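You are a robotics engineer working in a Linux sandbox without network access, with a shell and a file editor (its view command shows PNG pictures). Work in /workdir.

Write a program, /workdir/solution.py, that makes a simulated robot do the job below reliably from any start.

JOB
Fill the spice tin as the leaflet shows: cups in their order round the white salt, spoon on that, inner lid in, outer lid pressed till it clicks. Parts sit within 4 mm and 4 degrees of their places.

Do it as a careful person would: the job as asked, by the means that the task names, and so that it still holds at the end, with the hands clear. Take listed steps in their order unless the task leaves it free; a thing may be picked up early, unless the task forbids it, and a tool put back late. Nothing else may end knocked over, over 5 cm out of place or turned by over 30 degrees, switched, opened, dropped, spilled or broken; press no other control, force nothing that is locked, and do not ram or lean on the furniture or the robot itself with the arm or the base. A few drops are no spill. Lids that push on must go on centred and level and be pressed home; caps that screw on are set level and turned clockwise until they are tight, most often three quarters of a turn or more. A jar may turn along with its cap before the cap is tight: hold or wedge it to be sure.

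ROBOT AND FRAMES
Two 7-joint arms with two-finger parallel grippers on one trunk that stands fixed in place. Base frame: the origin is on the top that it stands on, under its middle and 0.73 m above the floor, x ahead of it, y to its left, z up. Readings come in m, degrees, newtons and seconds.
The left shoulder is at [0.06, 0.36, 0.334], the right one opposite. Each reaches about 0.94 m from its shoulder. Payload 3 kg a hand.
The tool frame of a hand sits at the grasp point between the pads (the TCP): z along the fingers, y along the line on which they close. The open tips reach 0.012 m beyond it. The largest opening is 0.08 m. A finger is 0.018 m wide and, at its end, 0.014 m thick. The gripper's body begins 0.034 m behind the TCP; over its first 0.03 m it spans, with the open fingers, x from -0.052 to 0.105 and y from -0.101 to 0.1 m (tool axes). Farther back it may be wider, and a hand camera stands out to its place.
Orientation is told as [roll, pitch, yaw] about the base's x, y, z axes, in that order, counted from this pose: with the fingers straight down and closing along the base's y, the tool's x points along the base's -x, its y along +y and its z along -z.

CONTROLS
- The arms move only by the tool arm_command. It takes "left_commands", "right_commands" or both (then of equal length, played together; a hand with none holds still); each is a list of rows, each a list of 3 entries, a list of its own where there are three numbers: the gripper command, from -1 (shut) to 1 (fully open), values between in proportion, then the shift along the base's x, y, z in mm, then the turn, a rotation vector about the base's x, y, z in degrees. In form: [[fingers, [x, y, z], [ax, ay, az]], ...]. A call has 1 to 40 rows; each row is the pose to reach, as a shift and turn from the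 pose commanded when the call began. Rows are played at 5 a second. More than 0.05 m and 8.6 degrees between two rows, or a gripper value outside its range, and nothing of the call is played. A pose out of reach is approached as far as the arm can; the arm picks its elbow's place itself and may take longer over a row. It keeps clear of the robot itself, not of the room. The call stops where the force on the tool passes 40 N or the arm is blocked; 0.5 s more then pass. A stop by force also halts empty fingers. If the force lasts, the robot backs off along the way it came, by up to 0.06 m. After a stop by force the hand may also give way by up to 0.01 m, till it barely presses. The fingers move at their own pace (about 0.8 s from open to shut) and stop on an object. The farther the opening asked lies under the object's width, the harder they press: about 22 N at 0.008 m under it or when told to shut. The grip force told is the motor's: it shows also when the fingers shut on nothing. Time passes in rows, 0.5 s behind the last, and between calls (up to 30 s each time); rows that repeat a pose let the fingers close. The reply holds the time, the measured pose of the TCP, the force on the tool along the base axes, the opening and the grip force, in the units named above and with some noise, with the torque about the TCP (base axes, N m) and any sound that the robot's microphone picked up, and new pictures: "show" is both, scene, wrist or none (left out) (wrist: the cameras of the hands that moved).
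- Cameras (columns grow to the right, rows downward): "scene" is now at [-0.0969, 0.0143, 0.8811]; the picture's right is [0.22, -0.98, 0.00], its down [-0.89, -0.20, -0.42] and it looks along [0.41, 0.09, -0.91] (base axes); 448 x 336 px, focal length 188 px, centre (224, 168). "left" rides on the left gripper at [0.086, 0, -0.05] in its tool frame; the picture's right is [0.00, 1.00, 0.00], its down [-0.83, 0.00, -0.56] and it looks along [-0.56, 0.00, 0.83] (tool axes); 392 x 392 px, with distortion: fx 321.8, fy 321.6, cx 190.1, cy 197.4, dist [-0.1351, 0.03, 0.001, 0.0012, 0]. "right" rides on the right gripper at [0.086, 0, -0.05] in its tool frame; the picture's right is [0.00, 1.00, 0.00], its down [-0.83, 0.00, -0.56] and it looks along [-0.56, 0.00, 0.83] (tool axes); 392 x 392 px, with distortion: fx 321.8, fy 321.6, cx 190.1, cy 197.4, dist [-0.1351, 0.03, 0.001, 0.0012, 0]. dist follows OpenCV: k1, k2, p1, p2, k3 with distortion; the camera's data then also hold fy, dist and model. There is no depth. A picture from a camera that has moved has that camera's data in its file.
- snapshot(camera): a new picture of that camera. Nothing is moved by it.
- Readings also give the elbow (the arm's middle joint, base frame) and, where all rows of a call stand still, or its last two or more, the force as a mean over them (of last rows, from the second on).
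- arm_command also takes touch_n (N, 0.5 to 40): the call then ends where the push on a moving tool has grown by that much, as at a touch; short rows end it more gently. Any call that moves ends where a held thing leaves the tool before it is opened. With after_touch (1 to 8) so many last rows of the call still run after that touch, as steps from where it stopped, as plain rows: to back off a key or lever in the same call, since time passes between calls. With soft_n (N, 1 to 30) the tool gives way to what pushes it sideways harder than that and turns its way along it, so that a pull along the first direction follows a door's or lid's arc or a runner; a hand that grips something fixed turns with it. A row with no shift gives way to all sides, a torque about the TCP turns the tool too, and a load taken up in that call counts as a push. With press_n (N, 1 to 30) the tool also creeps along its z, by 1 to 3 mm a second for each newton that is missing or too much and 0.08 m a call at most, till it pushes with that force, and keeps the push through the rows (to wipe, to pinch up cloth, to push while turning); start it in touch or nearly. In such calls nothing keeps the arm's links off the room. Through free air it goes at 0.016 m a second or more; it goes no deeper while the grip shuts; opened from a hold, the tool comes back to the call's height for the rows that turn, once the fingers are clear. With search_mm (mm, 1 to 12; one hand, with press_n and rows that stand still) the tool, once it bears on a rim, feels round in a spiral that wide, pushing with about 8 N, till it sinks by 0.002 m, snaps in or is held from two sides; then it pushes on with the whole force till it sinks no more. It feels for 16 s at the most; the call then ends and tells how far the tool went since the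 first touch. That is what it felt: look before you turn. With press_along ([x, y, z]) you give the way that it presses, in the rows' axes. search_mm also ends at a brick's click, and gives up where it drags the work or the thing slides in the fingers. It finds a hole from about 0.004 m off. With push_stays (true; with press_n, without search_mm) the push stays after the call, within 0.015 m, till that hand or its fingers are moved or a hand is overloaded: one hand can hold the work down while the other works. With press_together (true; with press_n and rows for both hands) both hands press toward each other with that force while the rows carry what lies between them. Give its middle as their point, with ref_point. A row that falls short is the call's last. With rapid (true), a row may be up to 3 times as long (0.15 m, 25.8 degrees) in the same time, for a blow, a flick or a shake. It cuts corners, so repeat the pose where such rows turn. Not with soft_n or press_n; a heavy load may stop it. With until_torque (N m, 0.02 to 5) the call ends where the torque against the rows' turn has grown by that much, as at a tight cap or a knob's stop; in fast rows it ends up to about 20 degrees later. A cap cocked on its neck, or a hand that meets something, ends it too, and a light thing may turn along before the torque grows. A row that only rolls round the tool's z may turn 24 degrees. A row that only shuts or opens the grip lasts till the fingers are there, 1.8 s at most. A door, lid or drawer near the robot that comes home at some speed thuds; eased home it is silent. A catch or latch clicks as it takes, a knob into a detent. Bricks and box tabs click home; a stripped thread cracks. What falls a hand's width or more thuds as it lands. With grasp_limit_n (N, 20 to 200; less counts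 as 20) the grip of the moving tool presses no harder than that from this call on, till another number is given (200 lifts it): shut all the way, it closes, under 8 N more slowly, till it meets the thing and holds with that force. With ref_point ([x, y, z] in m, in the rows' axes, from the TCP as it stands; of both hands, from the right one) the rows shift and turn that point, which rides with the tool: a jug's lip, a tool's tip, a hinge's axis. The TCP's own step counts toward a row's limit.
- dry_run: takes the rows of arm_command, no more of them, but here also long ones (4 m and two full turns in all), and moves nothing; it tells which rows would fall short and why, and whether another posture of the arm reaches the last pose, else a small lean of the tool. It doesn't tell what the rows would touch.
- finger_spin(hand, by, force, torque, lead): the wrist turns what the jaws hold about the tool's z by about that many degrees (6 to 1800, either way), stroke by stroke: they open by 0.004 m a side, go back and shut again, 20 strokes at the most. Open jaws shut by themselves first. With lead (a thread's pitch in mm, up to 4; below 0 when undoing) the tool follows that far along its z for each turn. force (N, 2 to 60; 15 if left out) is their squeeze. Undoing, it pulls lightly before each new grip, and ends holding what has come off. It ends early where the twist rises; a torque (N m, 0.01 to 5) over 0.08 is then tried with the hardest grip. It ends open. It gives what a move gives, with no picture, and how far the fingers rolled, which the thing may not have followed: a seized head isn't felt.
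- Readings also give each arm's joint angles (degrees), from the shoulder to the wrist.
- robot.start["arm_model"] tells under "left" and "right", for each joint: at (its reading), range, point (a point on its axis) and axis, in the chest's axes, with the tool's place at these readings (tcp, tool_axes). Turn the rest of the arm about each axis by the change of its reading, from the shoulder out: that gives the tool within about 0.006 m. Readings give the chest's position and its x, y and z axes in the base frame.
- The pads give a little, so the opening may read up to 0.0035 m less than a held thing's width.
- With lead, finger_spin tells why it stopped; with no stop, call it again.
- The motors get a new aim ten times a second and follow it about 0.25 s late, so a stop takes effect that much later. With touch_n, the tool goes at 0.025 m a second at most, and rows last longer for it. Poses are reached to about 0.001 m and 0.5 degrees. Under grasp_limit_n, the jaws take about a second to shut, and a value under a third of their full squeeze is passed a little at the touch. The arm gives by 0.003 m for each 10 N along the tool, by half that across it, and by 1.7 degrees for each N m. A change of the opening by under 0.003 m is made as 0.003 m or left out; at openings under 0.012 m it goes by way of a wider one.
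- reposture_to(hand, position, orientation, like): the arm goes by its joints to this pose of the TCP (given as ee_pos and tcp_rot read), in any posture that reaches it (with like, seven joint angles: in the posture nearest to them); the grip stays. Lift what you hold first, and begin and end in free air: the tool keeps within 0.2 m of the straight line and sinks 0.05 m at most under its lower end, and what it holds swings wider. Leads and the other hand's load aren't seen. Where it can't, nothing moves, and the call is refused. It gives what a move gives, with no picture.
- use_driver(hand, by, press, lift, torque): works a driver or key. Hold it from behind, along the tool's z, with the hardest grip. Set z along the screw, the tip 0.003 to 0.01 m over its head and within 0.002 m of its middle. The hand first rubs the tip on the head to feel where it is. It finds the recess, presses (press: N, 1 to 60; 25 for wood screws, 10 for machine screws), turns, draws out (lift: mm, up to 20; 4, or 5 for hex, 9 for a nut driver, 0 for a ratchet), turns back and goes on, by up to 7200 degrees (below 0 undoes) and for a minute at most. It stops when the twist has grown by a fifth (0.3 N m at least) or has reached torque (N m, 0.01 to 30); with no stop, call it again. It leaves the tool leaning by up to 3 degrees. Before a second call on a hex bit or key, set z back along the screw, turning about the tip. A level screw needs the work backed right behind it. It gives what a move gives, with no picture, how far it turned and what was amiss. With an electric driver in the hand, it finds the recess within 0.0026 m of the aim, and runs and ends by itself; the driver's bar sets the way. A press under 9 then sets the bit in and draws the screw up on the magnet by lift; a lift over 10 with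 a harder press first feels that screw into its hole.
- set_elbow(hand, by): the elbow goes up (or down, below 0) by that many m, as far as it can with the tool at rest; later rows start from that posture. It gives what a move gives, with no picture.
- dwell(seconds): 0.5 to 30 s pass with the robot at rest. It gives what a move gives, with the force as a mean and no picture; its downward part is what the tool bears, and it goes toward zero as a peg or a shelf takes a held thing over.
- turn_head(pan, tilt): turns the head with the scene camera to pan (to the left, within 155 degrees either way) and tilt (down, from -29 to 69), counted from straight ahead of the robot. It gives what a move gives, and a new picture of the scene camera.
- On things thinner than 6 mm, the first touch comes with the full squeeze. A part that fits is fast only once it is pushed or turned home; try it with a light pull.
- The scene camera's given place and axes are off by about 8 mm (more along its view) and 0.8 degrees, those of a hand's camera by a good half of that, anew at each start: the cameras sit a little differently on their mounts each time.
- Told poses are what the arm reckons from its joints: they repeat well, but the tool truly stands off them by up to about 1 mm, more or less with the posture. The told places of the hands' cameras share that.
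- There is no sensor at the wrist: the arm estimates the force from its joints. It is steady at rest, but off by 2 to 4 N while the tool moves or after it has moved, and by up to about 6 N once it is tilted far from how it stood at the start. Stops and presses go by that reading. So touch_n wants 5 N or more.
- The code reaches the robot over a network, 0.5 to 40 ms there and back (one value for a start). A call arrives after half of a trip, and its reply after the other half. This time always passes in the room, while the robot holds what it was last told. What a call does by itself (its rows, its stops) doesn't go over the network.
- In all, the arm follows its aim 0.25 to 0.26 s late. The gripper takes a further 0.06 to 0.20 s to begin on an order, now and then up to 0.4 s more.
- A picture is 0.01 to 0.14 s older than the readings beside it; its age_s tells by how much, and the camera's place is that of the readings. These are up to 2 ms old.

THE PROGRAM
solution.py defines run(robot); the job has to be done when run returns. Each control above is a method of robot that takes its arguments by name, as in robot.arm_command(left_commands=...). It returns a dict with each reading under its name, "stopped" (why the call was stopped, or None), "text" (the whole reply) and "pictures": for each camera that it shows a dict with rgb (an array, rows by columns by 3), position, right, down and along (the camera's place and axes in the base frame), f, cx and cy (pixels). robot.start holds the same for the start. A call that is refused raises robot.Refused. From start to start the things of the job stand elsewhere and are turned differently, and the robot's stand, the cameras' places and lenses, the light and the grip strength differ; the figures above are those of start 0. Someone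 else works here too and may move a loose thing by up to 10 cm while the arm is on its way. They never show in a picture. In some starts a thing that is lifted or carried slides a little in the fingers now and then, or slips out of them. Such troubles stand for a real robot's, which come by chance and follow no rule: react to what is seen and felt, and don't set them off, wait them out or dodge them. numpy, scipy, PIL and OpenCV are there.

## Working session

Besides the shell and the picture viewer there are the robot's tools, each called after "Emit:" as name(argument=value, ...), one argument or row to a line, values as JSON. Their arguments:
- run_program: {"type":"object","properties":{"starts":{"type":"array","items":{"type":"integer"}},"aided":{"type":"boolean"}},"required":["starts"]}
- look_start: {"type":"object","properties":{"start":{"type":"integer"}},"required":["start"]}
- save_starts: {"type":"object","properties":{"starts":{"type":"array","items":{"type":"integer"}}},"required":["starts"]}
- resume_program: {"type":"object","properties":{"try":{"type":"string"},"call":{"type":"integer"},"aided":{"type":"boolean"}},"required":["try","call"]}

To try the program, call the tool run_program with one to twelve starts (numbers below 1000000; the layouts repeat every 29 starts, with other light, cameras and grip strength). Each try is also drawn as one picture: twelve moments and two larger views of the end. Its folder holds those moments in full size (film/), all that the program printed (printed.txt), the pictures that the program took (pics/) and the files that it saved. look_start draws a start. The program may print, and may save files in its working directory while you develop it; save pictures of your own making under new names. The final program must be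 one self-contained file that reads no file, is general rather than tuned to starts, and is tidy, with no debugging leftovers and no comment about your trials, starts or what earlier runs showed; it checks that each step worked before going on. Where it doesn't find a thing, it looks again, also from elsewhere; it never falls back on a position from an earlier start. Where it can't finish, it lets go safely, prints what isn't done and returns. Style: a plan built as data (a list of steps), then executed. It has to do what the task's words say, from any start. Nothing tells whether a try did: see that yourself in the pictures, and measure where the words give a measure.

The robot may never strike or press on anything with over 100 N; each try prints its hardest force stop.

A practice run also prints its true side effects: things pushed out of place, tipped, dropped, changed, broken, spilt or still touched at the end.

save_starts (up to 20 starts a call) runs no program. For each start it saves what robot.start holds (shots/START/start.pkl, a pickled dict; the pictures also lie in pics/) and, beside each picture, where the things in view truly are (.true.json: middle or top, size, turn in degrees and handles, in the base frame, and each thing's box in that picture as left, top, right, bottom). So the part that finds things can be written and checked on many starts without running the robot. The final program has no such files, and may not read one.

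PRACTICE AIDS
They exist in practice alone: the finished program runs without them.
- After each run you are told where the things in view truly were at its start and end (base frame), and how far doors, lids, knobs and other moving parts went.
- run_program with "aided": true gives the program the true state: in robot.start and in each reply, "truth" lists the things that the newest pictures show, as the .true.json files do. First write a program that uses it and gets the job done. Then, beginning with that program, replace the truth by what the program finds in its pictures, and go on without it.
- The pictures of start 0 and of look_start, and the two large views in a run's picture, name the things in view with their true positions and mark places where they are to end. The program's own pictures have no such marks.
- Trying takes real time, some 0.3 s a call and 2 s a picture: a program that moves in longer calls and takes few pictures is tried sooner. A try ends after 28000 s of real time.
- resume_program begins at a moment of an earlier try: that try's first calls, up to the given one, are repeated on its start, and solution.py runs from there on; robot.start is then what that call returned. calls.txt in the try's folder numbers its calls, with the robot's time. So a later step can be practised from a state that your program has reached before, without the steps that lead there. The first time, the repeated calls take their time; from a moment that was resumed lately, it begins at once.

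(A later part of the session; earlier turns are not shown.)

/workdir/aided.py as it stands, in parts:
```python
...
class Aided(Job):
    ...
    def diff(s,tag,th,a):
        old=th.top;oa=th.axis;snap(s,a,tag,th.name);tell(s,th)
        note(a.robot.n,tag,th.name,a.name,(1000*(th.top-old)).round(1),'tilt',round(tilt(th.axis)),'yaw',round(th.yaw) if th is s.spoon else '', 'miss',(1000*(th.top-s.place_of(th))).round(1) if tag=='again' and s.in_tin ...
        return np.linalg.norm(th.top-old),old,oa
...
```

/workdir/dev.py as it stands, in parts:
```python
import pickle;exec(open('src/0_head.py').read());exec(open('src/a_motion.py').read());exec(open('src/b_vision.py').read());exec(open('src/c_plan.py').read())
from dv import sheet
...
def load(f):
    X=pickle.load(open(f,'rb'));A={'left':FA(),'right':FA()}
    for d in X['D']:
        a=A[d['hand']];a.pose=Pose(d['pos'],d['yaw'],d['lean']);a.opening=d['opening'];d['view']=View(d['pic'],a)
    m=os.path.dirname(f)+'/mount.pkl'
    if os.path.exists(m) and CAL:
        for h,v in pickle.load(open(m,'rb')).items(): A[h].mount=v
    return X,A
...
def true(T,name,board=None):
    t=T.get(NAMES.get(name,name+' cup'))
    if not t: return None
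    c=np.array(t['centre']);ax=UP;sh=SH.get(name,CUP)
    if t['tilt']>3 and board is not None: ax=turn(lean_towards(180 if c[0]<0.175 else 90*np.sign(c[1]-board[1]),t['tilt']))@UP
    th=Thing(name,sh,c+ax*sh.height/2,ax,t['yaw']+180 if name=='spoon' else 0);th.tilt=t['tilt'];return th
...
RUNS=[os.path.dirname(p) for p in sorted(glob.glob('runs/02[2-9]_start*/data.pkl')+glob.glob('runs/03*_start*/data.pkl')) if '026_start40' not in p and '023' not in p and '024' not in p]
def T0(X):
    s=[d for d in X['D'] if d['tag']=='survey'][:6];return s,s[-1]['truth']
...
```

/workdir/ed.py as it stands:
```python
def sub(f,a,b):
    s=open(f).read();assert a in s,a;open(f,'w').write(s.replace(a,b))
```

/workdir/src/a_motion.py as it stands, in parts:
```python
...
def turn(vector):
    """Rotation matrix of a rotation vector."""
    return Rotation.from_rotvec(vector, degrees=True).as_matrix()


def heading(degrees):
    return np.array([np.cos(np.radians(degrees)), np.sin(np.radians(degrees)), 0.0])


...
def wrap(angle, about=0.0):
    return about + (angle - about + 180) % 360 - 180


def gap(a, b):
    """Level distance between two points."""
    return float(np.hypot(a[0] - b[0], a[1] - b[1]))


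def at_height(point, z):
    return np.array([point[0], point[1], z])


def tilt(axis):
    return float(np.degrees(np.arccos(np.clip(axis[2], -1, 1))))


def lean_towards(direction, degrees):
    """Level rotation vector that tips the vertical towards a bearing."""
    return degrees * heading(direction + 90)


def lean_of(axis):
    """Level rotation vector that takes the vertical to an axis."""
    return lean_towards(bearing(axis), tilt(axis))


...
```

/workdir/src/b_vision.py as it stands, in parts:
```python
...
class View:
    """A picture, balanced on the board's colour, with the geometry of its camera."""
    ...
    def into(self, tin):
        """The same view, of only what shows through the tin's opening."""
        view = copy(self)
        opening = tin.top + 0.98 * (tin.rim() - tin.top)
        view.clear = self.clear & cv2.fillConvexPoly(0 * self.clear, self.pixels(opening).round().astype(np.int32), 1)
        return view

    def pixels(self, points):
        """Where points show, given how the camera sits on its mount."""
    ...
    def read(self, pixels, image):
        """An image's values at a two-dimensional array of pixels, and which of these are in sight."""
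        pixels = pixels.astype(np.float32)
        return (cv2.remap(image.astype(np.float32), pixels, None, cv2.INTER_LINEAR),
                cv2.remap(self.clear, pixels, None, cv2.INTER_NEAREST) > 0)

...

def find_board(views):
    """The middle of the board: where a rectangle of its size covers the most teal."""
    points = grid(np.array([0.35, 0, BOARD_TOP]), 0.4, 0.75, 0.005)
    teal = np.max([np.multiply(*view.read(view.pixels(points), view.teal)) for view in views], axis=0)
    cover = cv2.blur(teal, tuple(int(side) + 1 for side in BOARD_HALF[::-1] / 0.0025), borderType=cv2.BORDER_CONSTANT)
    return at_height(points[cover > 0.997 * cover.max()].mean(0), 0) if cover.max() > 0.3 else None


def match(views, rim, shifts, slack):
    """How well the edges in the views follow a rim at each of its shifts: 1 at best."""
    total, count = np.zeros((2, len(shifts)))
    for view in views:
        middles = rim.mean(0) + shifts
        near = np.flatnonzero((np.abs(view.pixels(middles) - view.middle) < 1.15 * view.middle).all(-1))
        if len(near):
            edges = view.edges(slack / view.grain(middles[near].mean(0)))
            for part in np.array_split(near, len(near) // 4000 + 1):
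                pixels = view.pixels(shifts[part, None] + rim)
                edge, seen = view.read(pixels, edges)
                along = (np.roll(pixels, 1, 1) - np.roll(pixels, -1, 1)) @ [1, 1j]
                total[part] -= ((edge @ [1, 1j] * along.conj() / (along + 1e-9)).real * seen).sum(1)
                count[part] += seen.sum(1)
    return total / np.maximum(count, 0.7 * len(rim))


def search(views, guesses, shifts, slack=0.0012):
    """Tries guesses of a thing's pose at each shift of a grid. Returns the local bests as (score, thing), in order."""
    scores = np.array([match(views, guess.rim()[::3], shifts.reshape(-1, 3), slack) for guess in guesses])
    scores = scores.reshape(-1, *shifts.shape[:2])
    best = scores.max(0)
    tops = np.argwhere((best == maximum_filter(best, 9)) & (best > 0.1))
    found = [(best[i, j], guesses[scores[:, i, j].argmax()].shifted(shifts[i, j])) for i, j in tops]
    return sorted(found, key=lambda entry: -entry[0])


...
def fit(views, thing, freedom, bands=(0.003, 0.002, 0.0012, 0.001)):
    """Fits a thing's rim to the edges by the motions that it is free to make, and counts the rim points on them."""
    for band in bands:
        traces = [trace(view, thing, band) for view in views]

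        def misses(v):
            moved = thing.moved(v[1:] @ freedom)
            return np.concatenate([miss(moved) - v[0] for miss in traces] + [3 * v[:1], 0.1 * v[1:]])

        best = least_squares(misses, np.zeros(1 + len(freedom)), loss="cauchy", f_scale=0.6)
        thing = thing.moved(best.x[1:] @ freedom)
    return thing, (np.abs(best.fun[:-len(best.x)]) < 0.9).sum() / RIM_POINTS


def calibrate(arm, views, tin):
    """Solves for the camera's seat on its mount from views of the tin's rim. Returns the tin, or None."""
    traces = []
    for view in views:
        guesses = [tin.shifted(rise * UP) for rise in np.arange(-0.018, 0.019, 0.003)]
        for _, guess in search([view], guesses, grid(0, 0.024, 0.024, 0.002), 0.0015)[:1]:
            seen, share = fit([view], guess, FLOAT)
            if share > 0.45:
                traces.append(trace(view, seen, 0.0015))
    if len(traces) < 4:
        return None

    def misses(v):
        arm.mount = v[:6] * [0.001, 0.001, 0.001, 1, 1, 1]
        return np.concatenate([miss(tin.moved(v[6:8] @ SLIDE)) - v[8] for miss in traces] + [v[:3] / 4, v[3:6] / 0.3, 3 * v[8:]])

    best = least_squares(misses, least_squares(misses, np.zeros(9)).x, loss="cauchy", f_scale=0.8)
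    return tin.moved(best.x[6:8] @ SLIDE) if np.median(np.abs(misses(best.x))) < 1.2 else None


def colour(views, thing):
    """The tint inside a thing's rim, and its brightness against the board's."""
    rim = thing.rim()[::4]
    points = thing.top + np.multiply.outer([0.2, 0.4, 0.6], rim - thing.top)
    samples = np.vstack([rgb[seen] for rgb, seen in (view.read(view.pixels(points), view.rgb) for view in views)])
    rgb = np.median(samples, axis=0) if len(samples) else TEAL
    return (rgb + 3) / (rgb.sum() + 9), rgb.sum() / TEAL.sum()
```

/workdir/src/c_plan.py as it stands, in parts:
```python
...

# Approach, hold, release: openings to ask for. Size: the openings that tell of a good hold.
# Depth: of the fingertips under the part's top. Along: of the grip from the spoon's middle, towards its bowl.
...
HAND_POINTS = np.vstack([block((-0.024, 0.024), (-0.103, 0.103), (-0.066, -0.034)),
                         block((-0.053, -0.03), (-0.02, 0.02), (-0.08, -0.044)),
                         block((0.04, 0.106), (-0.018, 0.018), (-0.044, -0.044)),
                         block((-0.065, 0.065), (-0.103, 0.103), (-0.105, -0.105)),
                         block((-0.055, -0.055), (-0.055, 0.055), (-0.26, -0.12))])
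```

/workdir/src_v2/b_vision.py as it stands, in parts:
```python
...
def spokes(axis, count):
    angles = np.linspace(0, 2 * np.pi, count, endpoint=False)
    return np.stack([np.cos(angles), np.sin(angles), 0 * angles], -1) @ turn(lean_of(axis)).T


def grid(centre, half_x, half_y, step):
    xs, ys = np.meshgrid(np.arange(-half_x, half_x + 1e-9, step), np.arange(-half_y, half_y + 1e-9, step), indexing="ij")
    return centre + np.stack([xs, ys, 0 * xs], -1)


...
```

```bash
cd /workdir && cat > src/0_head.py <<'E'
"""Fills the spice tin: seven cups, the spoon, the inner lid and the outer lid.

Lengths are in metres and angles in degrees, in the base frame. Things are found by their rims in the pictures of
the hand cameras. A part that can't be taken from straight above is first set down where it can.
"""
from collections import namedtuple
from copy import copy

import cv2
import numpy as np
from scipy.ndimage import gaussian_filter1d, maximum_filter
from scipy.optimize import least_squares, linear_sum_assignment
from scipy.spatial.transform import Rotation

UP = np.array([0.0, 0.0, 1.0])

# The leaflet: the bearing of each cup from the salt, and where the spoon's bowl points.
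CUP_BEARINGS = {"salt": None, "turmeric": 0, "nigella": -60, "chilli": -120, "fennel": 180, "rock salt": 120, "cumin": 60}
CUP_CIRCLE = 0.0565
SPOON_BEARING = 90

# How the spices look beside the teal board: the shares of red and of green, and the brightness.
TEAL = np.array([65, 100, 98], np.float32)
SPICE_COLOURS = {"salt": (0.345, 0.34, 1.65), "turmeric": (0.575, 0.39, 0.95), "nigella": (0.35, 0.33, 0.27),
                 "chilli": (0.68, 0.195, 0.72), "fennel": (0.375, 0.435, 0.9), "rock salt": (0.42, 0.30, 1.55),
                 "cumin": (0.50, 0.33, 0.6)}

BOARD_TOP = 0.012
BOARD_HALF = np.array([0.19, 0.39])
LEAFLET_SLOPE, LEAFLET_HALF_WIDTH = 1.39, 0.24
SHOULDER_ROOM = 0.33
TRAVEL_HEIGHT = 0.17
HOVER = 0.085


class Trouble(Exception):
    """A step did not go as it should."""


E
python3 - <<'E'
f='src/c_plan.py';s=open(f).read();b=s.index('# Approach, hold')
s='''# ---------------------------------------------------------------- things and grips

def circle(radius, depth):
    return radius * spokes(96) - depth * UP


def polygon(corners, depth):
    """Evenly spaced points round a closed chain of corners."""
    chain = np.array([[x, y, -depth] for x, y in [*corners, corners[0]]])
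    way = np.cumsum([0, *np.linalg.norm(np.diff(chain, axis=0), axis=1)])
    return np.stack([np.interp(np.linspace(0, way[-1], 96, endpoint=False), way, column) for column in chain.T], -1)


# Outline: (radius, depth under the top) of each step of a thing. Stretch: how far that is drawn out to both ends.
# Rim: points round the edge that shows in pictures, counterclockwise. Seat: height of its top over the tin's foot.
Shape = namedtuple("Shape", "height outline rim seat stretch", defaults=[None, 0.0])
BOARD = Shape(BOARD_TOP, [(0.0, 0.0)], polygon(BOARD_HALF * [[1, 1], [-1, 1], [-1, -1], [1, -1]], 0.0))
TIN = Shape(0.070, [(0.0875, 0.0)], circle(0.087, 0.001))
CUP = Shape(0.038, [(0.027, 0.0)], circle(0.0269, 0.0017), 0.042)
BOWL, BOWL_OFFSET = Shape(0.010, [(0.010, 0.0)], circle(0.01, 0.001)), 0.012
SPOON = Shape(0.010, BOWL.outline,
              polygon([*(BOWL.rim[np.arange(-40, 41), :2] + [BOWL_OFFSET, 0]), (-0.022, 0.004), (-0.022, -0.004)], 0.002),
              0.034, BOWL_OFFSET)
REST = Shape(0.008, [(0.007, 0.0)], None, None, 0.020)
INNER_LID = Shape(0.021, [(0.082, 0.018), (0.011, 0.0)], circle(0.082, 0.018), 0.063)
OUTER_LID = Shape(0.037, [(0.0915, 0.023), (0.016, 0.0)], circle(0.0909, 0.027), 0.098)

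# The motions that a fit may give to a thing.
SLIDE, SPIN, ROCK, FLOAT = (np.eye(6)[rows] for rows in ([0, 1], [0, 1, 5], [0, 1, 3, 4], [0, 1, 2]))


class Thing:
    """A thing: the middle of its top (None while it is not found), its axis and its turn about that."""

    def __init__(self, name, shape, top=None, axis=UP, yaw=0.0):
        self.name, self.shape = name, shape
        self.top, self.axis, self.yaw = top, axis, yaw

    def adopt(self, other):
        self.top, self.axis, self.yaw = (other.top, other.axis, other.yaw) if other else (None, UP, 0.0)

    def frame(self):
        return turn(lean_of(self.axis)) @ turn(self.yaw * UP)

    def rim(self):
        return self.top + self.shape.rim @ self.frame().T

    def span(self):
        return self.shape.outline[0][0] + self.shape.stretch

    def foot(self):
        """Points round the thing's underside."""
        return self.top + (self.span() * spokes(24) - self.shape.height * UP) @ self.frame().T

    def distance(self, points):
        """How far each point stays from the thing."""
        local = (points - self.top) @ self.frame()
        radial = np.hypot(np.maximum(np.abs(local[:, 0]) - self.shape.stretch, 0), local[:, 1])
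        return np.min([np.maximum(radial - radius, local[:, 2] + depth) for radius, depth in self.shape.outline], axis=0)

    def rise(self, axis):
        """The height of the top over the lowest point, with such an axis."""
        return self.shape.height * axis[2] + self.shape.outline[0][0] * np.hypot(*axis[:2])

    def stances(self, floor, tilts=(0,)):
        """The thing at the origin, resting on a floor and tipped to all sides by these tilts."""
        axes = [turn(lean_towards(side, angle)) @ UP for angle in tilts for side in range(0, 360, 45 if angle else 360)]
        return [Thing(self.name, self.shape, (floor + self.rise(axis)) * UP, axis) for axis in axes]

    def shifted(self, shift):
        return Thing(self.name, self.shape, self.top + shift, self.axis, self.yaw)

    def moved(self, motion):
        """The thing shifted (mm), rocked on its floor about x and y, and turned about its axis."""
        axis = turn([motion[3], motion[4], 0]) @ self.axis
        top = self.top + 0.001 * motion[:3] + (self.rise(axis) - self.rise(self.axis)) * UP
        return Thing(self.name, self.shape, top, axis, self.yaw + motion[5])

    def freedom(self):
        return SPIN if self.shape.stretch else ROCK if tilt(self.axis) > 1 else SLIDE


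'''+s[b:];open(f,'w').write(s)
from ed import sub
f='src/b_vision.py'
s=open(f).read();a=s.index('def find_board');b=s.index('def match');s=s[:a]+s[b:]
a=s.index('def colour');s=s[:a]+'''def spice_misses(views, cup):
    """How unlike each spice the inside of a cup looks."""
    points = cup.top + np.multiply.outer([0.2, 0.4, 0.6], cup.rim()[::4] - cup.top)
    samples = np.vstack([rgb[seen] for rgb, seen in (view.read(view.pixels(points), view.rgb) for view in views)])
    rgb = np.median(samples, axis=0) if len(samples) else TEAL
    tint, brightness = (rgb[:2] + 3) / (rgb.sum() + 9), max(rgb.sum() / TEAL.sum(), 0.25)
    return [np.linalg.norm([*(tint - colour[:2]), 0.05 * np.log(brightness / colour[2])]) for colour in SPICE_COLOURS.values()]


'''
open(f,'w').write(s)
sub(f,'/ RIM_POINTS','/ len(thing.shape.rim)')
sub(f,'''    scores = np.array([match(views, guess.rim()[::3], shifts.reshape(-1, 3), slack) for guess in guesses])
    scores = scores.reshape(-1, *shifts.shape[:2])
''','''    scores = np.array([match(views, guess.rim()[::3], shifts.reshape(-1, 3), slack) - 0.15 * np.hypot(*guess.axis[:2])
                       for guess in guesses]).reshape(-1, *shifts.shape[:2])
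''')
sub(f,'''    """Tries guesses of a thing's pose at each shift of a grid. Returns the local bests as (score, thing), in order."""''','''    """Tries guesses of a thing's pose, level ones by preference, at each shift of a grid.

    Returns the local bests as (score, thing), the best first.
    """''')
sub(f,'def calibrate(arm','''def refine(views, guess, span=0.004, slack=0.0008):
    """The thing as it shows near a guess, or None."""
    for score, near in search(views, [guess], grid(0, span, span, 0.001), slack)[:1]:
        thing, share = fit(views, near, near.freedom())
        if score > 0.35 and share > 0.3:
            return thing
    return None


def calibrate(arm''')
E
cat > src/d_table.py <<'E'
# ---------------------------------------------------------------- the table

class Table:
    """Where the things are, as far as that is known."""

    def __init__(self):
        self.board, self.tin = Thing("board", BOARD), Thing("tin", TIN)
        self.cups = [Thing(name, CUP) for name in CUP_BEARINGS]
        self.spoon, self.rest = Thing("spoon", SPOON), Thing("spoon rest", REST)
        self.inner_lid, self.outer_lid = Thing("inner lid", INNER_LID), Thing("outer lid", OUTER_LID)
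        self.parts = self.cups + [self.spoon, self.inner_lid, self.outer_lid]

    def place_of(self, part):
        place = self.tin.top + (part.shape.seat - TIN.height) * UP
        slot = CUP_BEARINGS.get(part.name)
        return place if slot is None else place + CUP_CIRCLE * heading(slot)

    def in_tin(self, part):
        return part.top is not None and self.tin.top is not None and gap(part.top, self.tin.top) < 0.075

    def in_place(self, part):
        if not self.in_tin(part):
            return False
        miss = part.top - self.place_of(part)
        turned = abs(wrap(part.yaw - SPOON_BEARING)) if part.shape is SPOON else 0
        return np.hypot(*miss[:2]) < 0.003 and abs(miss[2]) < 0.003 and tilt(part.axis) < 3 and turned < 3

    def move_tin(self, seen):
        """Takes over a new sighting of the tin; what is in it goes along."""
        for part in filter(self.in_tin, self.parts):
            part.top = part.top + seen.top - self.tin.top
        self.tin.adopt(seen)

    def things(self, but=None):
        """The things that may be in the way of handling a part."""
        things = self.parts + [self.tin]
        if but is None or but.shape is not SPOON or but.top[2] < BOARD_TOP + SPOON.height + REST.height / 2:
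            things.append(self.rest)
        return [thing for thing in things if thing.top is not None and (but is None or thing.name != but.name)]

    def room(self, poses, tips, part=None):
        """The least distance to anything but the part from the hand, with these further points, at these poses."""
        points = np.vstack([pose.pos + np.vstack([HAND_POINTS, tips]) @ pose.axes.T for pose in poses])
        lowest = min((pose.pos + HAND_POINTS @ pose.axes.T)[:, 2].min() for pose in poses)
        x, y, z = (points - at_height(self.board.top, 0)).T
        leaflet = np.maximum((z - LEAFLET_SLOPE * (x - BOARD_HALF[0])) / np.hypot(1, LEAFLET_SLOPE),
                             np.abs(y) - LEAFLET_HALF_WIDTH)
        return min([leaflet.min(), 0.008 + lowest - BOARD_TOP] + [thing.distance(points).min() for thing in self.things(part)])

    def floored(self, points):
        """Points brought to the height of what a small thing would stand on there."""
        on_board = (np.abs((points - self.board.top) @ self.board.frame())[..., :2] < BOARD_HALF + 0.009).all(-1)
        in_tin = np.linalg.norm((points - self.tin.top)[..., :2], axis=-1) < 0.075
        return points * [1, 1, 0] + (BOARD_TOP * on_board + (CUP.seat - CUP.height) * in_tin)[..., None] * UP

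    def spots(self, step):
        """A grid over the board and the table round it, up to the leaflet."""
        return grid(at_height(self.board.top, 0) - [0.04, 0, 0], BOARD_HALF[0] + 0.05, BOARD_HALF[1] + 0.11, step)

    # Finding the things in pictures

    def find_board(self, views):
        """The board lies where a rectangle of its size covers the most teal."""
        points = grid(np.array([0.35, 0, BOARD_TOP]), 0.4, 0.75, 0.005)
        teal = np.max([np.multiply(*view.read(view.pixels(points), view.teal)) for view in views], axis=0)
        cover = cv2.blur(teal, tuple(int(side) + 1 for side in BOARD_HALF[::-1] / 0.0025), borderType=cv2.BORDER_CONSTANT)
        if cover.max() < 0.3:
            raise Trouble("the board was not found")
        guess = Thing("board", BOARD, points[cover > 0.997 * cover.max()].mean(0))
        self.board.adopt(fit(views, guess, SPIN, (0.015, 0.008, 0.004))[0])

    def find_tin(self, views):
        """The tin's rough place. Under its outer lid it shows as that."""
        guesses = self.tin.stances(BOARD_TOP) + self.outer_lid.stances(BOARD_TOP + OUTER_LID.seat - OUTER_LID.height)
        for score, seen in search(views, guesses, self.spots(0.003), 0.002)[:1]:
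            if score > 0.5:
                return Thing("tin", TIN, at_height(seen.top, BOARD_TOP + TIN.height))
        raise Trouble("the tin was not found")

    def find_lid(self, lid, views):
        """Looks for a lid that lies flat or over the board's edge, then for one that leans on something."""
        seat = BOARD_TOP + lid.shape.seat - lid.shape.height
        flat = lid.stances(BOARD_TOP) + lid.stances(0, (0, 6)) + lid.stances(seat)
        leaning = [guess for floor in (BOARD_TOP, BOARD_TOP + CUP.seat, self.tin.top[2])
                   for guess in lid.stances(floor, (0, 8, 16, 25, 35))]
        rival = self.outer_lid.top if lid is self.inner_lid else None
        for guesses in (flat, leaning):
            for score, guess in search(views, guesses, self.spots(0.003), 0.0015):
                mistaken = (gap(guess.top, self.tin.top) < 0.05 and guess.top[2] < self.place_of(lid)[2] - 0.003
                            or rival is not None and gap(guess.top, rival) < 0.03)
                seen = refine(views, guess) if score > 0.5 and not mistaken else None
                if seen:
                    return seen
        return None

    def find_cups(self, views, inside):
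        """Finds the cups round the tin and in it, and tells them apart by their spices."""
        guesses, found = self.cups[0].stances(0, (0, 22)), []
        for pictures, spots in ((views, self.spots(0.0025)), (inside, grid(self.tin.top, 0.065, 0.065, 0.002))):
            found += [(score, cup, pictures) for score, cup in search(pictures, guesses, self.floored(spots))
                      if score > 0.45 and (gap(cup.top, self.tin.top) < 0.1) == (pictures is inside)]
        cups, costs = [], []
        for score, cup, pictures in sorted(found, key=lambda entry: -entry[0]):
            misses = np.array(spice_misses(pictures, cup))
            if misses.min() < 0.06 and all(gap(cup.top, other.top) > 0.045 for other in cups):
                cups.append(refine(pictures, cup) or cup)
                costs.append(misses + 0.15 * (1 - score))
        table = np.vstack([*costs, np.full((len(self.cups), len(self.cups)), 0.13)]).T
        for cup, pick in zip(self.cups, linear_sum_assignment(table)[1]):
            cup.adopt(cups[pick] if pick < len(cups) else None)

    def find_spoon(self, views, inside):
        """Looks for round bowls, and among them for the one with a handle."""
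        bowl = Thing("bowl", BOWL)
        guesses = [Thing("spoon", SPOON, -BOWL_OFFSET * heading(yaw), UP, yaw) for yaw in range(0, 360, 8)]
        found = []
        for pictures, spots, floors in ((views, self.spots(0.002), (0, REST.height)),
                                        (inside, grid(self.tin.top, 0.08, 0.08, 0.001), (0.02, CUP.height))):
            bowls = search(pictures, [guess for floor in floors for guess in bowl.stances(floor)], self.floored(spots))[:40]
            for score, guess in search(pictures, guesses, np.array([[seen.top for _, seen in bowls]]))[:1] if bowls else []:
                found.append((score, guess, pictures))
        score, guess, pictures = max(found, key=lambda entry: entry[0], default=(0, None, None))
        return refine(pictures, guess) if score > 0.45 else None

    def recognise(self, parts, views, inside):
        """Finds these parts anew. Inside: the views that look into the tin."""
        for lid in (self.outer_lid, self.inner_lid):
            if lid in parts:
                lid.adopt(self.find_lid(lid, views))
        if self.cups[0] in parts:
            self.find_cups(views, inside)
        if self.spoon in parts:
            self.spoon.adopt(self.find_spoon(views, inside))
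            if self.rest.top is None and self.spoon.top is not None and not self.in_tin(self.spoon):
                self.rest.adopt(self.spoon.shifted(-SPOON.height * UP))

    def sight(self, view, part):
        """The part as one view shows it near where it should be, or None."""
        if self.in_tin(part) and part.top[2] < self.tin.top[2]:
            view = view.into(self.tin)
        elif part.shape is CUP:
            for _, guess in search([view], part.stances(0, (0, 22)), self.floored(grid(part.top, 0.012, 0.012, 0.0015)))[:1]:
                return refine([view], guess)
        return refine([view], part, 0.012)

    def tin_stands(self, view):
        """Whether the tin and the cups in it show where they should."""
        shifts = grid(0, 0.012, 0.012, 0.001).reshape(-1, 3)
        marks = [self.tin] + [cup for cup in self.cups if self.in_place(cup)]
        scores = sum(match([view], mark.rim()[::3], shifts, 0.0008) for mark in marks)
        return scores.max() > 0.15 and np.linalg.norm(shifts[scores.argmax()]) < 0.0045


E
sed -i "s#exec(open('src/c_plan.py').read())#exec(open('src/c_plan.py').read());exec(open('src/d_table.py').read())#" dev.py
cat > v12.py <<'E'
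from dev import *
from multiprocessing import Pool
import sys
def one(r):
    X,A=load(r+'/data.pkl');S,T=T0(X);V=[d['view'] for d in S];t0=time.time()
    tb=Table();tb.find_board([View(X['start'])]);b0=tb.board.top;tb.find_board(V);tb.tin.adopt(tb.find_tin(V));b=tb.board.top
    o=''
    if 'teal styling board' in T: c=T['teal styling board'];o+=f"b{((b0-c['centre'])*1000)[:2]}{((b-c['centre'])*1000)[:2]}{tb.board.yaw-c['yaw']-90:.1f}"
    C=[d['view'] for d in X['D'] if d['tag']=='calib'][2:3]
    tb.recognise(tb.parts,V,[v.into(tb.tin) for v in C])
    for p in [tb.tin]+tb.parts:
        t=true(T,p.name,b)
        if p.top is None: o+=f' {p.name} MISSING';continue
        if t is None: continue
        e=(p.top-t.top)*1000;da=np.degrees(np.arccos(np.clip(p.axis@t.axis,-1,1)));dy=wrap(p.yaw-t.yaw)
        if abs(e).max()>4 or da>5 or abs(dy)>3: o+=f" {p.name} {e} t{t.tilt}/{tilt(p.axis):.0f} da{da:.0f} dy{dy:.0f};"
    return f"{r[5:]:12s} {o} {time.time()-t0:.0f}s"
np.set_printoptions(precision=0)
for o in Pool(2).imap(one,[r for r in RUNS if len(sys.argv)<2 or any(k in r for k in sys.argv[1:])]): print(o,flush=True)
E
OMP_NUM_THREADS=1 python3 v12.py
```

```text
022_start16  b[ 12. -13.][0. 1.]0.2 spoon [2. 1. 0.] t0/0 da0 dy8; outer lid [ 8.  1. -7.] t6/2 da5 dy0; 15s
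022_start6   b[-2. -6.][3. 1.]0.5 spoon [3. 1. 0.] t0/0 da0 dy8; 14s
022_start8   b[ 9. 11.][2. 2.]0.3 spoon [2. 1. 0.] t0/0 da0 dy8; 14s
025_start29  b[-2.  1.][3. 1.]-0.0 spoon [3. 2. 0.] t0/0 da0 dy7; inner lid [  6.  -8. -12.] t0/0 da0 dy0; 15s
025_start31  b[-11.  -4.][1. 1.]0.4 spoon [2. 1. 0.] t0/0 da0 dy8; 14s
025_start32  b[ 1. 18.][4. 1.]-0.0 spoon [3. 2. 0.] t0/0 da0 dy7; inner lid [  5.  -8. -12.] t0/0 da0 dy0; 15s
025_start33  b[  9. -15.][1. 1.]0.2 spoon [2. 1. 0.] t0/0 da0 dy7; 15s
025_start34  b[23.  8.][2. 1.]-0.2 spoon [3. 1. 0.] t0/0 da0 dy6; inner lid [  4.  -8. -12.] t0/0 da0 dy0; 15s
025_start35  b[-0.  9.][4. 3.]0.3 spoon [4. 2. 0.] t0/0 da0 dy6; 15s
025_start36  b[-10.  -4.][1. 1.]0.1 spoon [2. 1. 0.] t0/0 da0 dy8; 15s
025_start37  b[ -3. -11.][ 6. -0.]0.0 spoon [3. 1. 0.] t0/0 da0 dy7; 15s
025_start38  b[-6.  1.][2. 1.]-0.1 spoon [3. 2. 0.] t0/0 da0 dy8; 14s
025_start39  b[-1.  4.][3. 2.]0.3 spoon [2. 2. 0.] t0/0 da0 dy8; 15s
026_start41  b[ -5. -12.][1. 3.]0.4 spoon [2. 3. 0.] t0/0 da0 dy7; 15s
026_start42  b[24.  4.][1. 1.]0.1 spoon [2. 1. 0.] t0/0 da0 dy6; 14s
026_start43  b[11. 15.][-2.  0.]-0.1 turmeric [-0. -1.  1.] t22/25 da9 dy0; spoon [0. 1. 0.] t0/0 da0 dy6; 14s
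026_start44  b[-1. 16.][2. 0.]-0.1 spoon [2. 1. 0.] t0/0 da0 dy7; inner lid [  5.  -8. -12.] t0/0 da0 dy0; outer lid [  3.  -4. -13.] t0/0 da0 dy0; 14s
026_start46  b[-12. -14.][ 1. -0.]0.1 spoon [2. 0. 0.] t0/0 da0 dy7; outer lid [ 1. -5. -7.] t0/4 da4 dy0; 14s
026_start49  b[-0. -8.][2. 2.]0.8 nigella [0. 1. 0.] t23/20 da6 dy0; spoon [1. 2. 0.] t0/0 da0 dy8; 14s
026_start66  b[7. 2.][4. 1.]0.0 salt [ 3.  1. -5.] t16/0 da16 dy0; spoon [3. 2. 0.] t0/0 da0 dy8; inner lid [  6.  -7. -12.] t0/0 da0 dy0; 14s
027_start1   b[-13.   7.][1. 3.]0.3 tin [-1.  4.  0.] t0/0 da0 dy0; nigella [-1.  4.  0.] t0/0 da0 dy0; spoon [1. 3. 0.] t0/0 da0 dy7; 14s
027_start16  b[ 12. -13.][0. 1.]0.0 spoon [2. 1. 0.] t0/0 da0 dy8; 14s
027_start18  b[19.  7.][1. 1.]-0.0 spoon [2. 2. 0.] t0/0 da0 dy6; outer lid [  5.  -1. -13.] t0/0 da0 dy0; 14s
027_start19  b[-8. -1.][2. 2.]0.6 spoon [3. 2. 0.] t0/0 da0 dy8; inner lid [  4.  -7. -12.] t0/0 da0 dy0; outer lid [ 4. -2. -5.] t0/5 da5 dy0; 13s
027_start40  b[-24.  11.][1. 1.]0.3 spoon [1. 1. 0.] t0/0 da0 dy7; 13s
027_start41  b[ -4. -12.][1. 3.]0.4 spoon [1. 4. 0.] t0/0 da0 dy7; 14s
027_start44  b[-1. 16.][2. 1.]-0.2 spoon [3. 1. 0.] t0/0 da0 dy8; inner lid [  7.  -5. -12.] t0/0 da0 dy0; outer lid [ 1. -4. -6.] t0/4 da4 dy0; 14s
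027_start46  b[-12. -14.][ 2. -0.]0.2 spoon [2. 1. 0.] t0/0 da0 dy7; outer lid [ 1. -5. -6.] t0/4 da4 dy0; 14s
```

```bash
cd /workdir; ls; wc -l src/*; cat mk.sh; cat src/0_head.py; cat src/a_motion.py
```

```text
aided.py
dev.py
dv.py
e5.py
e6.py
ed.py
exp1.py
exp2.py
exp3.py
exp4.py
head.py
kin.py
lg.sh
lib0.py
mk.sh
mont.py
off.py
pics
runs
shots
solution.py
sp.sh
spy.py
src
src_v1
src_v2
start0
t1.py
t2.py
t3.py
t4.py
t5.py
t6.py
t7.py
tab.py
tab2.py
v1.py
v10.py
v11.py
v12.py
v2.py
v3.py
v4.py
v5.py
v6.py
v7.py
v8.py
v9.py
   39 src/0_head.py
  219 src/a_motion.py
  166 src/b_vision.py
  133 src/c_plan.py
  323 src/d_job.py
  153 src/d_table.py
 1033 total
#!/bin/bash
cat src/0_head.py src/a_motion.py src/b_vision.py src/c_plan.py src/d_job.py > solution.py
if [ "$1" != "" ]; then sed 's/^exec(SPY)$//' $1 | cat spy.py - >> solution.py; fi
python3 -m pyflakes solution.py 2>/dev/null; python3 -c "import ast;ast.parse(open('solution.py').read())"
"""Fills the spice tin: seven cups, the spoon, the inner lid and the outer lid.

Lengths are in metres and angles in degrees, in the base frame. Things are found by their rims in the pictures of
the hand cameras. A part that can't be taken from straight above is first set down where it can.
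"""
from collections import namedtuple
from copy import copy

import cv2
import numpy as np
from scipy.ndimage import gaussian_filter1d, maximum_filter
from scipy.optimize import least_squares, linear_sum_assignment
from scipy.spatial.transform import Rotation

UP = np.array([0.0, 0.0, 1.0])

# The leaflet: the bearing of each cup from the salt, and where the spoon's bowl points.
CUP_BEARINGS = {"salt": None, "turmeric": 0, "nigella": -60, "chilli": -120, "fennel": 180, "rock salt": 120, "cumin": 60}
CUP_CIRCLE = 0.0565
SPOON_BEARING = 90

# How the spices look beside the teal board: the shares of red and of green, and the brightness.
TEAL = np.array([65, 100, 98], np.float32)
SPICE_COLOURS = {"salt": (0.345, 0.34, 1.65), "turmeric": (0.575, 0.39, 0.95), "nigella": (0.35, 0.33, 0.27),
                 "chilli": (0.68, 0.195, 0.72), "fennel": (0.375, 0.435, 0.9), "rock salt": (0.42, 0.30, 1.55),
                 "cumin": (0.50, 0.33, 0.6)}

BOARD_TOP = 0.012
BOARD_HALF = np.array([0.19, 0.39])
LEAFLET_SLOPE, LEAFLET_HALF_WIDTH = 1.39, 0.24
SHOULDER_ROOM = 0.33
TRAVEL_HEIGHT = 0.17
HOVER = 0.085


class Trouble(Exception):
    """A step did not go as it should."""


# ---------------------------------------------------------------- poses and arms

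def turn(vector):
    """Rotation matrix of a rotation vector."""
    return Rotation.from_rotvec(vector, degrees=True).as_matrix()


def heading(degrees):
    return np.array([np.cos(np.radians(degrees)), np.sin(np.radians(degrees)), 0.0])


def bearing(vector):
    return np.degrees(np.arctan2(vector[1], vector[0]))


def wrap(angle, about=0.0):
    return about + (angle - about + 180) % 360 - 180


def gap(a, b):
    """Level distance between two points."""
    return float(np.hypot(a[0] - b[0], a[1] - b[1]))


def at_height(point, z):
    return np.array([point[0], point[1], z])


def tilt(axis):
    return float(np.degrees(np.arccos(np.clip(axis[2], -1, 1))))


def lean_towards(direction, degrees):
    """Level rotation vector that tips the vertical towards a bearing."""
    return degrees * heading(direction + 90)


def lean_of(axis):
    """Level rotation vector that takes the vertical to an axis."""
    return lean_towards(bearing(axis), tilt(axis))


def spokes(count):
    angles = np.linspace(0, 2 * np.pi, count, endpoint=False)
    return np.stack([np.cos(angles), np.sin(angles), 0 * angles], -1)


def grid(centre, half_x, half_y, step):
    xs, ys = np.meshgrid(np.arange(-half_x, half_x + 1e-9, step), np.arange(-half_y, half_y + 1e-9, step), indexing="ij")
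    return centre + np.stack([xs, ys, 0 * xs], -1)


class Pose:
    """A tool pose: fingers down, turned by yaw about the vertical, then leaned."""

    def __init__(self, pos, yaw=0.0, lean=(0.0, 0.0, 0.0)):
        self.pos, self.yaw, self.lean = np.array(pos, float), float(yaw), np.array(lean, float)
        self.rot = turn(self.lean) @ turn(self.yaw * UP)
        self.axes = self.rot * [-1, 1, -1]

    @staticmethod
    def of(pos, rot, near_yaw):
        lean = lean_of(rot[:, 2])
        return Pose(pos, wrap(bearing((turn(lean).T @ rot)[:, 0]), near_yaw), lean)

    def at(self, pos):
        return Pose(pos, self.yaw, self.lean)

    def shifted(self, shift):
        return self.at(self.pos + shift)

    def backed(self, distance):
        return self.shifted(-distance * self.axes[:, 2])

    def swung(self, degrees):
        return Pose(self.pos, self.yaw + degrees, turn(degrees * UP) @ self.lean)

    def blend(self, other, share):
        yaw = self.yaw + share * (other.yaw - self.yaw)
        first, last = self.swung(yaw - self.yaw), other.swung(yaw - other.yaw)
        return Pose(self.pos + share * (other.pos - self.pos), yaw, first.lean + share * (last.lean - first.lean))


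class Arm:
    """One arm with its gripper and camera."""

    def __init__(self, robot, name):
        self.robot, self.name = robot, name
        start = robot.start
        model = start["arm_model"][name]
        self.shoulder, self.sense = np.add(start["chest position"], model["point"][0]), model["axis"][0][2]
        self.mount, self.calibrated = np.zeros(6), False
        self.held = None
        self.snaps = 0
        self.read(start)
        self.aim, self.width = self.pose, self.opening

    def read(self, reply):
        pos = np.array(reply[self.name + "_ee_pos"])
        rot = Rotation.from_euler("xyz", reply[self.name + "_tcp_rot"], degrees=True).as_matrix()
        self.pose = Pose.of(pos, rot, self.outward(pos))
        self.opening, self.joints = reply[self.name + "_opening"], reply[self.name + "_joint angles"]
        self.snaps += any(line.startswith("heard") and ("snap" in line or "click" in line)
                          for line in reply.get("text", "").splitlines())

    def holds(self):
        return self.held is not None and self.held.grip.size[0] < self.opening < self.held.grip.size[1]

    def outward(self, point):
        return bearing(point - self.shoulder)

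    def reach(self, point):
        return gap(point, self.shoulder)

    def suits(self, pose):
        """A quick guess at whether the arm can take a pose."""
        wrist = pose.backed(0.21).pos
        other = self.shoulder * [1, -1, 1]
        return (max(0.285, self.reach(pose.pos) - 0.03) < self.reach(wrist) < 0.77
                and min(gap(pose.pos, other), gap(wrist, other)) > 0.25 and abs(pose.yaw - self.outward(pose.pos)) < 100)

    def pushed_out(self, point, reach):
        return point + max(0, reach - self.reach(point)) * heading(self.outward(point))

    def gate(self, pose, height):
        """The way in to a pose: above the things and clear of the shoulder."""
        pos = self.pushed_out(pose.pos, SHOULDER_ROOM)
        return pose.at(at_height(pos, max(pos[2], height)))

    def route(self, start, goal, height=TRAVEL_HEIGHT):
        return [self.gate(start, height), self.gate(goal, height), goal]

    def path(self, stops, step, twist):
        """Poses through the stops, in short steps, bent round the arm's own shoulder."""
        poses = []
        for start, stop in zip([self.aim, *stops], stops):
            least = min(self.reach(start.pos), self.reach(stop.pos), SHOULDER_ROOM)
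            line = np.array([self.pushed_out(point, least) for point in np.linspace(start.pos, stop.pos, 41)])
            length = 40 * np.linalg.norm(np.diff(line, axis=0), axis=1).max()
            swing = abs(stop.yaw - start.yaw) + np.linalg.norm(stop.lean - start.swung(stop.yaw - start.yaw).lean)
            count = int(np.ceil(max(1, length / step, swing / twist)))
            blends = (start.blend(stop, k / count) for k in range(1, count + 1))
            poses += [pose.at(self.pushed_out(pose.pos, least)) for pose in blends]
        return poses

    def rows(self, poses):
        rows, last = [], np.zeros(3)
        fingers = float(np.clip(self.width / 0.04 - 1, -1, 1))
        for pose in poses:
            vector = Rotation.from_matrix(pose.rot @ self.aim.rot.T).as_rotvec(degrees=True)
            other = vector * (1 - 360 / max(np.linalg.norm(vector), 1e-6))
            last = min(vector, other, key=lambda v: np.linalg.norm(v - last))
            rows.append([fingers, (1000 * (pose.pos - self.aim.pos)).tolist(), last.tolist()])
        return {self.name + "_commands": rows}

    def can_follow(self, stops):
        return "every row is in reach" in self.robot.dry_run(**self.rows(self.path(stops, 0.15, 45)[:40]))["text"]

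    def play(self, poses, **options):
        """Plays the poses; returns why the arm stopped early, or None."""
        for first in range(0, len(poses), 40):
            part = poses[first:first + 40]
            reply = self.robot.arm_command(**self.rows(part), **options)
            self.read(reply)
            self.aim = part[-1]
            if reply["stopped"] or np.linalg.norm(self.aim.pos - self.pose.pos) > 0.002:
                self.aim = self.pose
            if reply["stopped"]:
                return reply["stopped"]
        return None

    def move(self, *stops):
        """Moves through free air."""
        why = self.play(self.path(stops, 0.022 if self.held else 0.03, 6))
        if not why and self.aim is self.pose and np.linalg.norm(stops[-1].pos - self.pose.pos) < 0.02:
            why = self.play(self.path(stops[-1:], 0.01, 3))
        if why or np.linalg.norm(stops[-1].pos - self.pose.pos) > 0.003:
            raise Trouble(f"the {self.name} arm did not get through: {why or 'the pose is out of reach'}")

    def untwist(self):
        """Brings the empty arm into its plainest posture, high over where it stands."""
        yaw = self.outward(self.aim.pos)
        pose = self.gate(Pose(self.aim.pos, yaw), 0.2)
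        like = [self.sense * yaw, self.joints[1], 0, self.joints[3], 0, abs(self.joints[5]), 0]
        self.read(self.robot.reposture_to(hand=self.name, position=pose.pos.tolist(), orientation=[0, 0, yaw], like=like))
        self.aim = self.pose

    def travel(self, goal):
        if abs(self.joints[4]) > 100:
            self.move(self.gate(self.aim, TRAVEL_HEIGHT))
            self.untwist()
        self.move(*self.route(self.aim, goal))

    def stand_over(self, point):
        """Goes high over a point and untwists the shoulder, which winds up as the arm goes to and fro."""
        yaw = self.outward(point)
        pose = self.gate(Pose(self.shoulder * [1, 1, 0] + min(self.reach(point), 0.6) * heading(yaw), yaw), 0.2)
        if np.linalg.norm(pose.pos - self.aim.pos) > 0.02:
            self.travel(pose)
        if abs(self.joints[2]) > 15:
            self.untwist()

    def feel(self, goal, step=0.002):
        """Moves slowly towards a pose; tells whether it touched something on the way."""
        return self.play(self.path([goal], step, 2), touch_n=6) is not None

    def set_jaws(self, width):
        """Opens or shuts the jaws, and waits till they stand still."""
        self.width = width
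        for rows in (4, 1, 1, 1):
            before = self.opening
            self.play([self.aim] * rows)
            if rows == 1 and abs(self.opening - before) < 0.0004:
                break

    def look(self):
        return View(self.robot.snapshot(camera=self.name)["pictures"][self.name], self)
```

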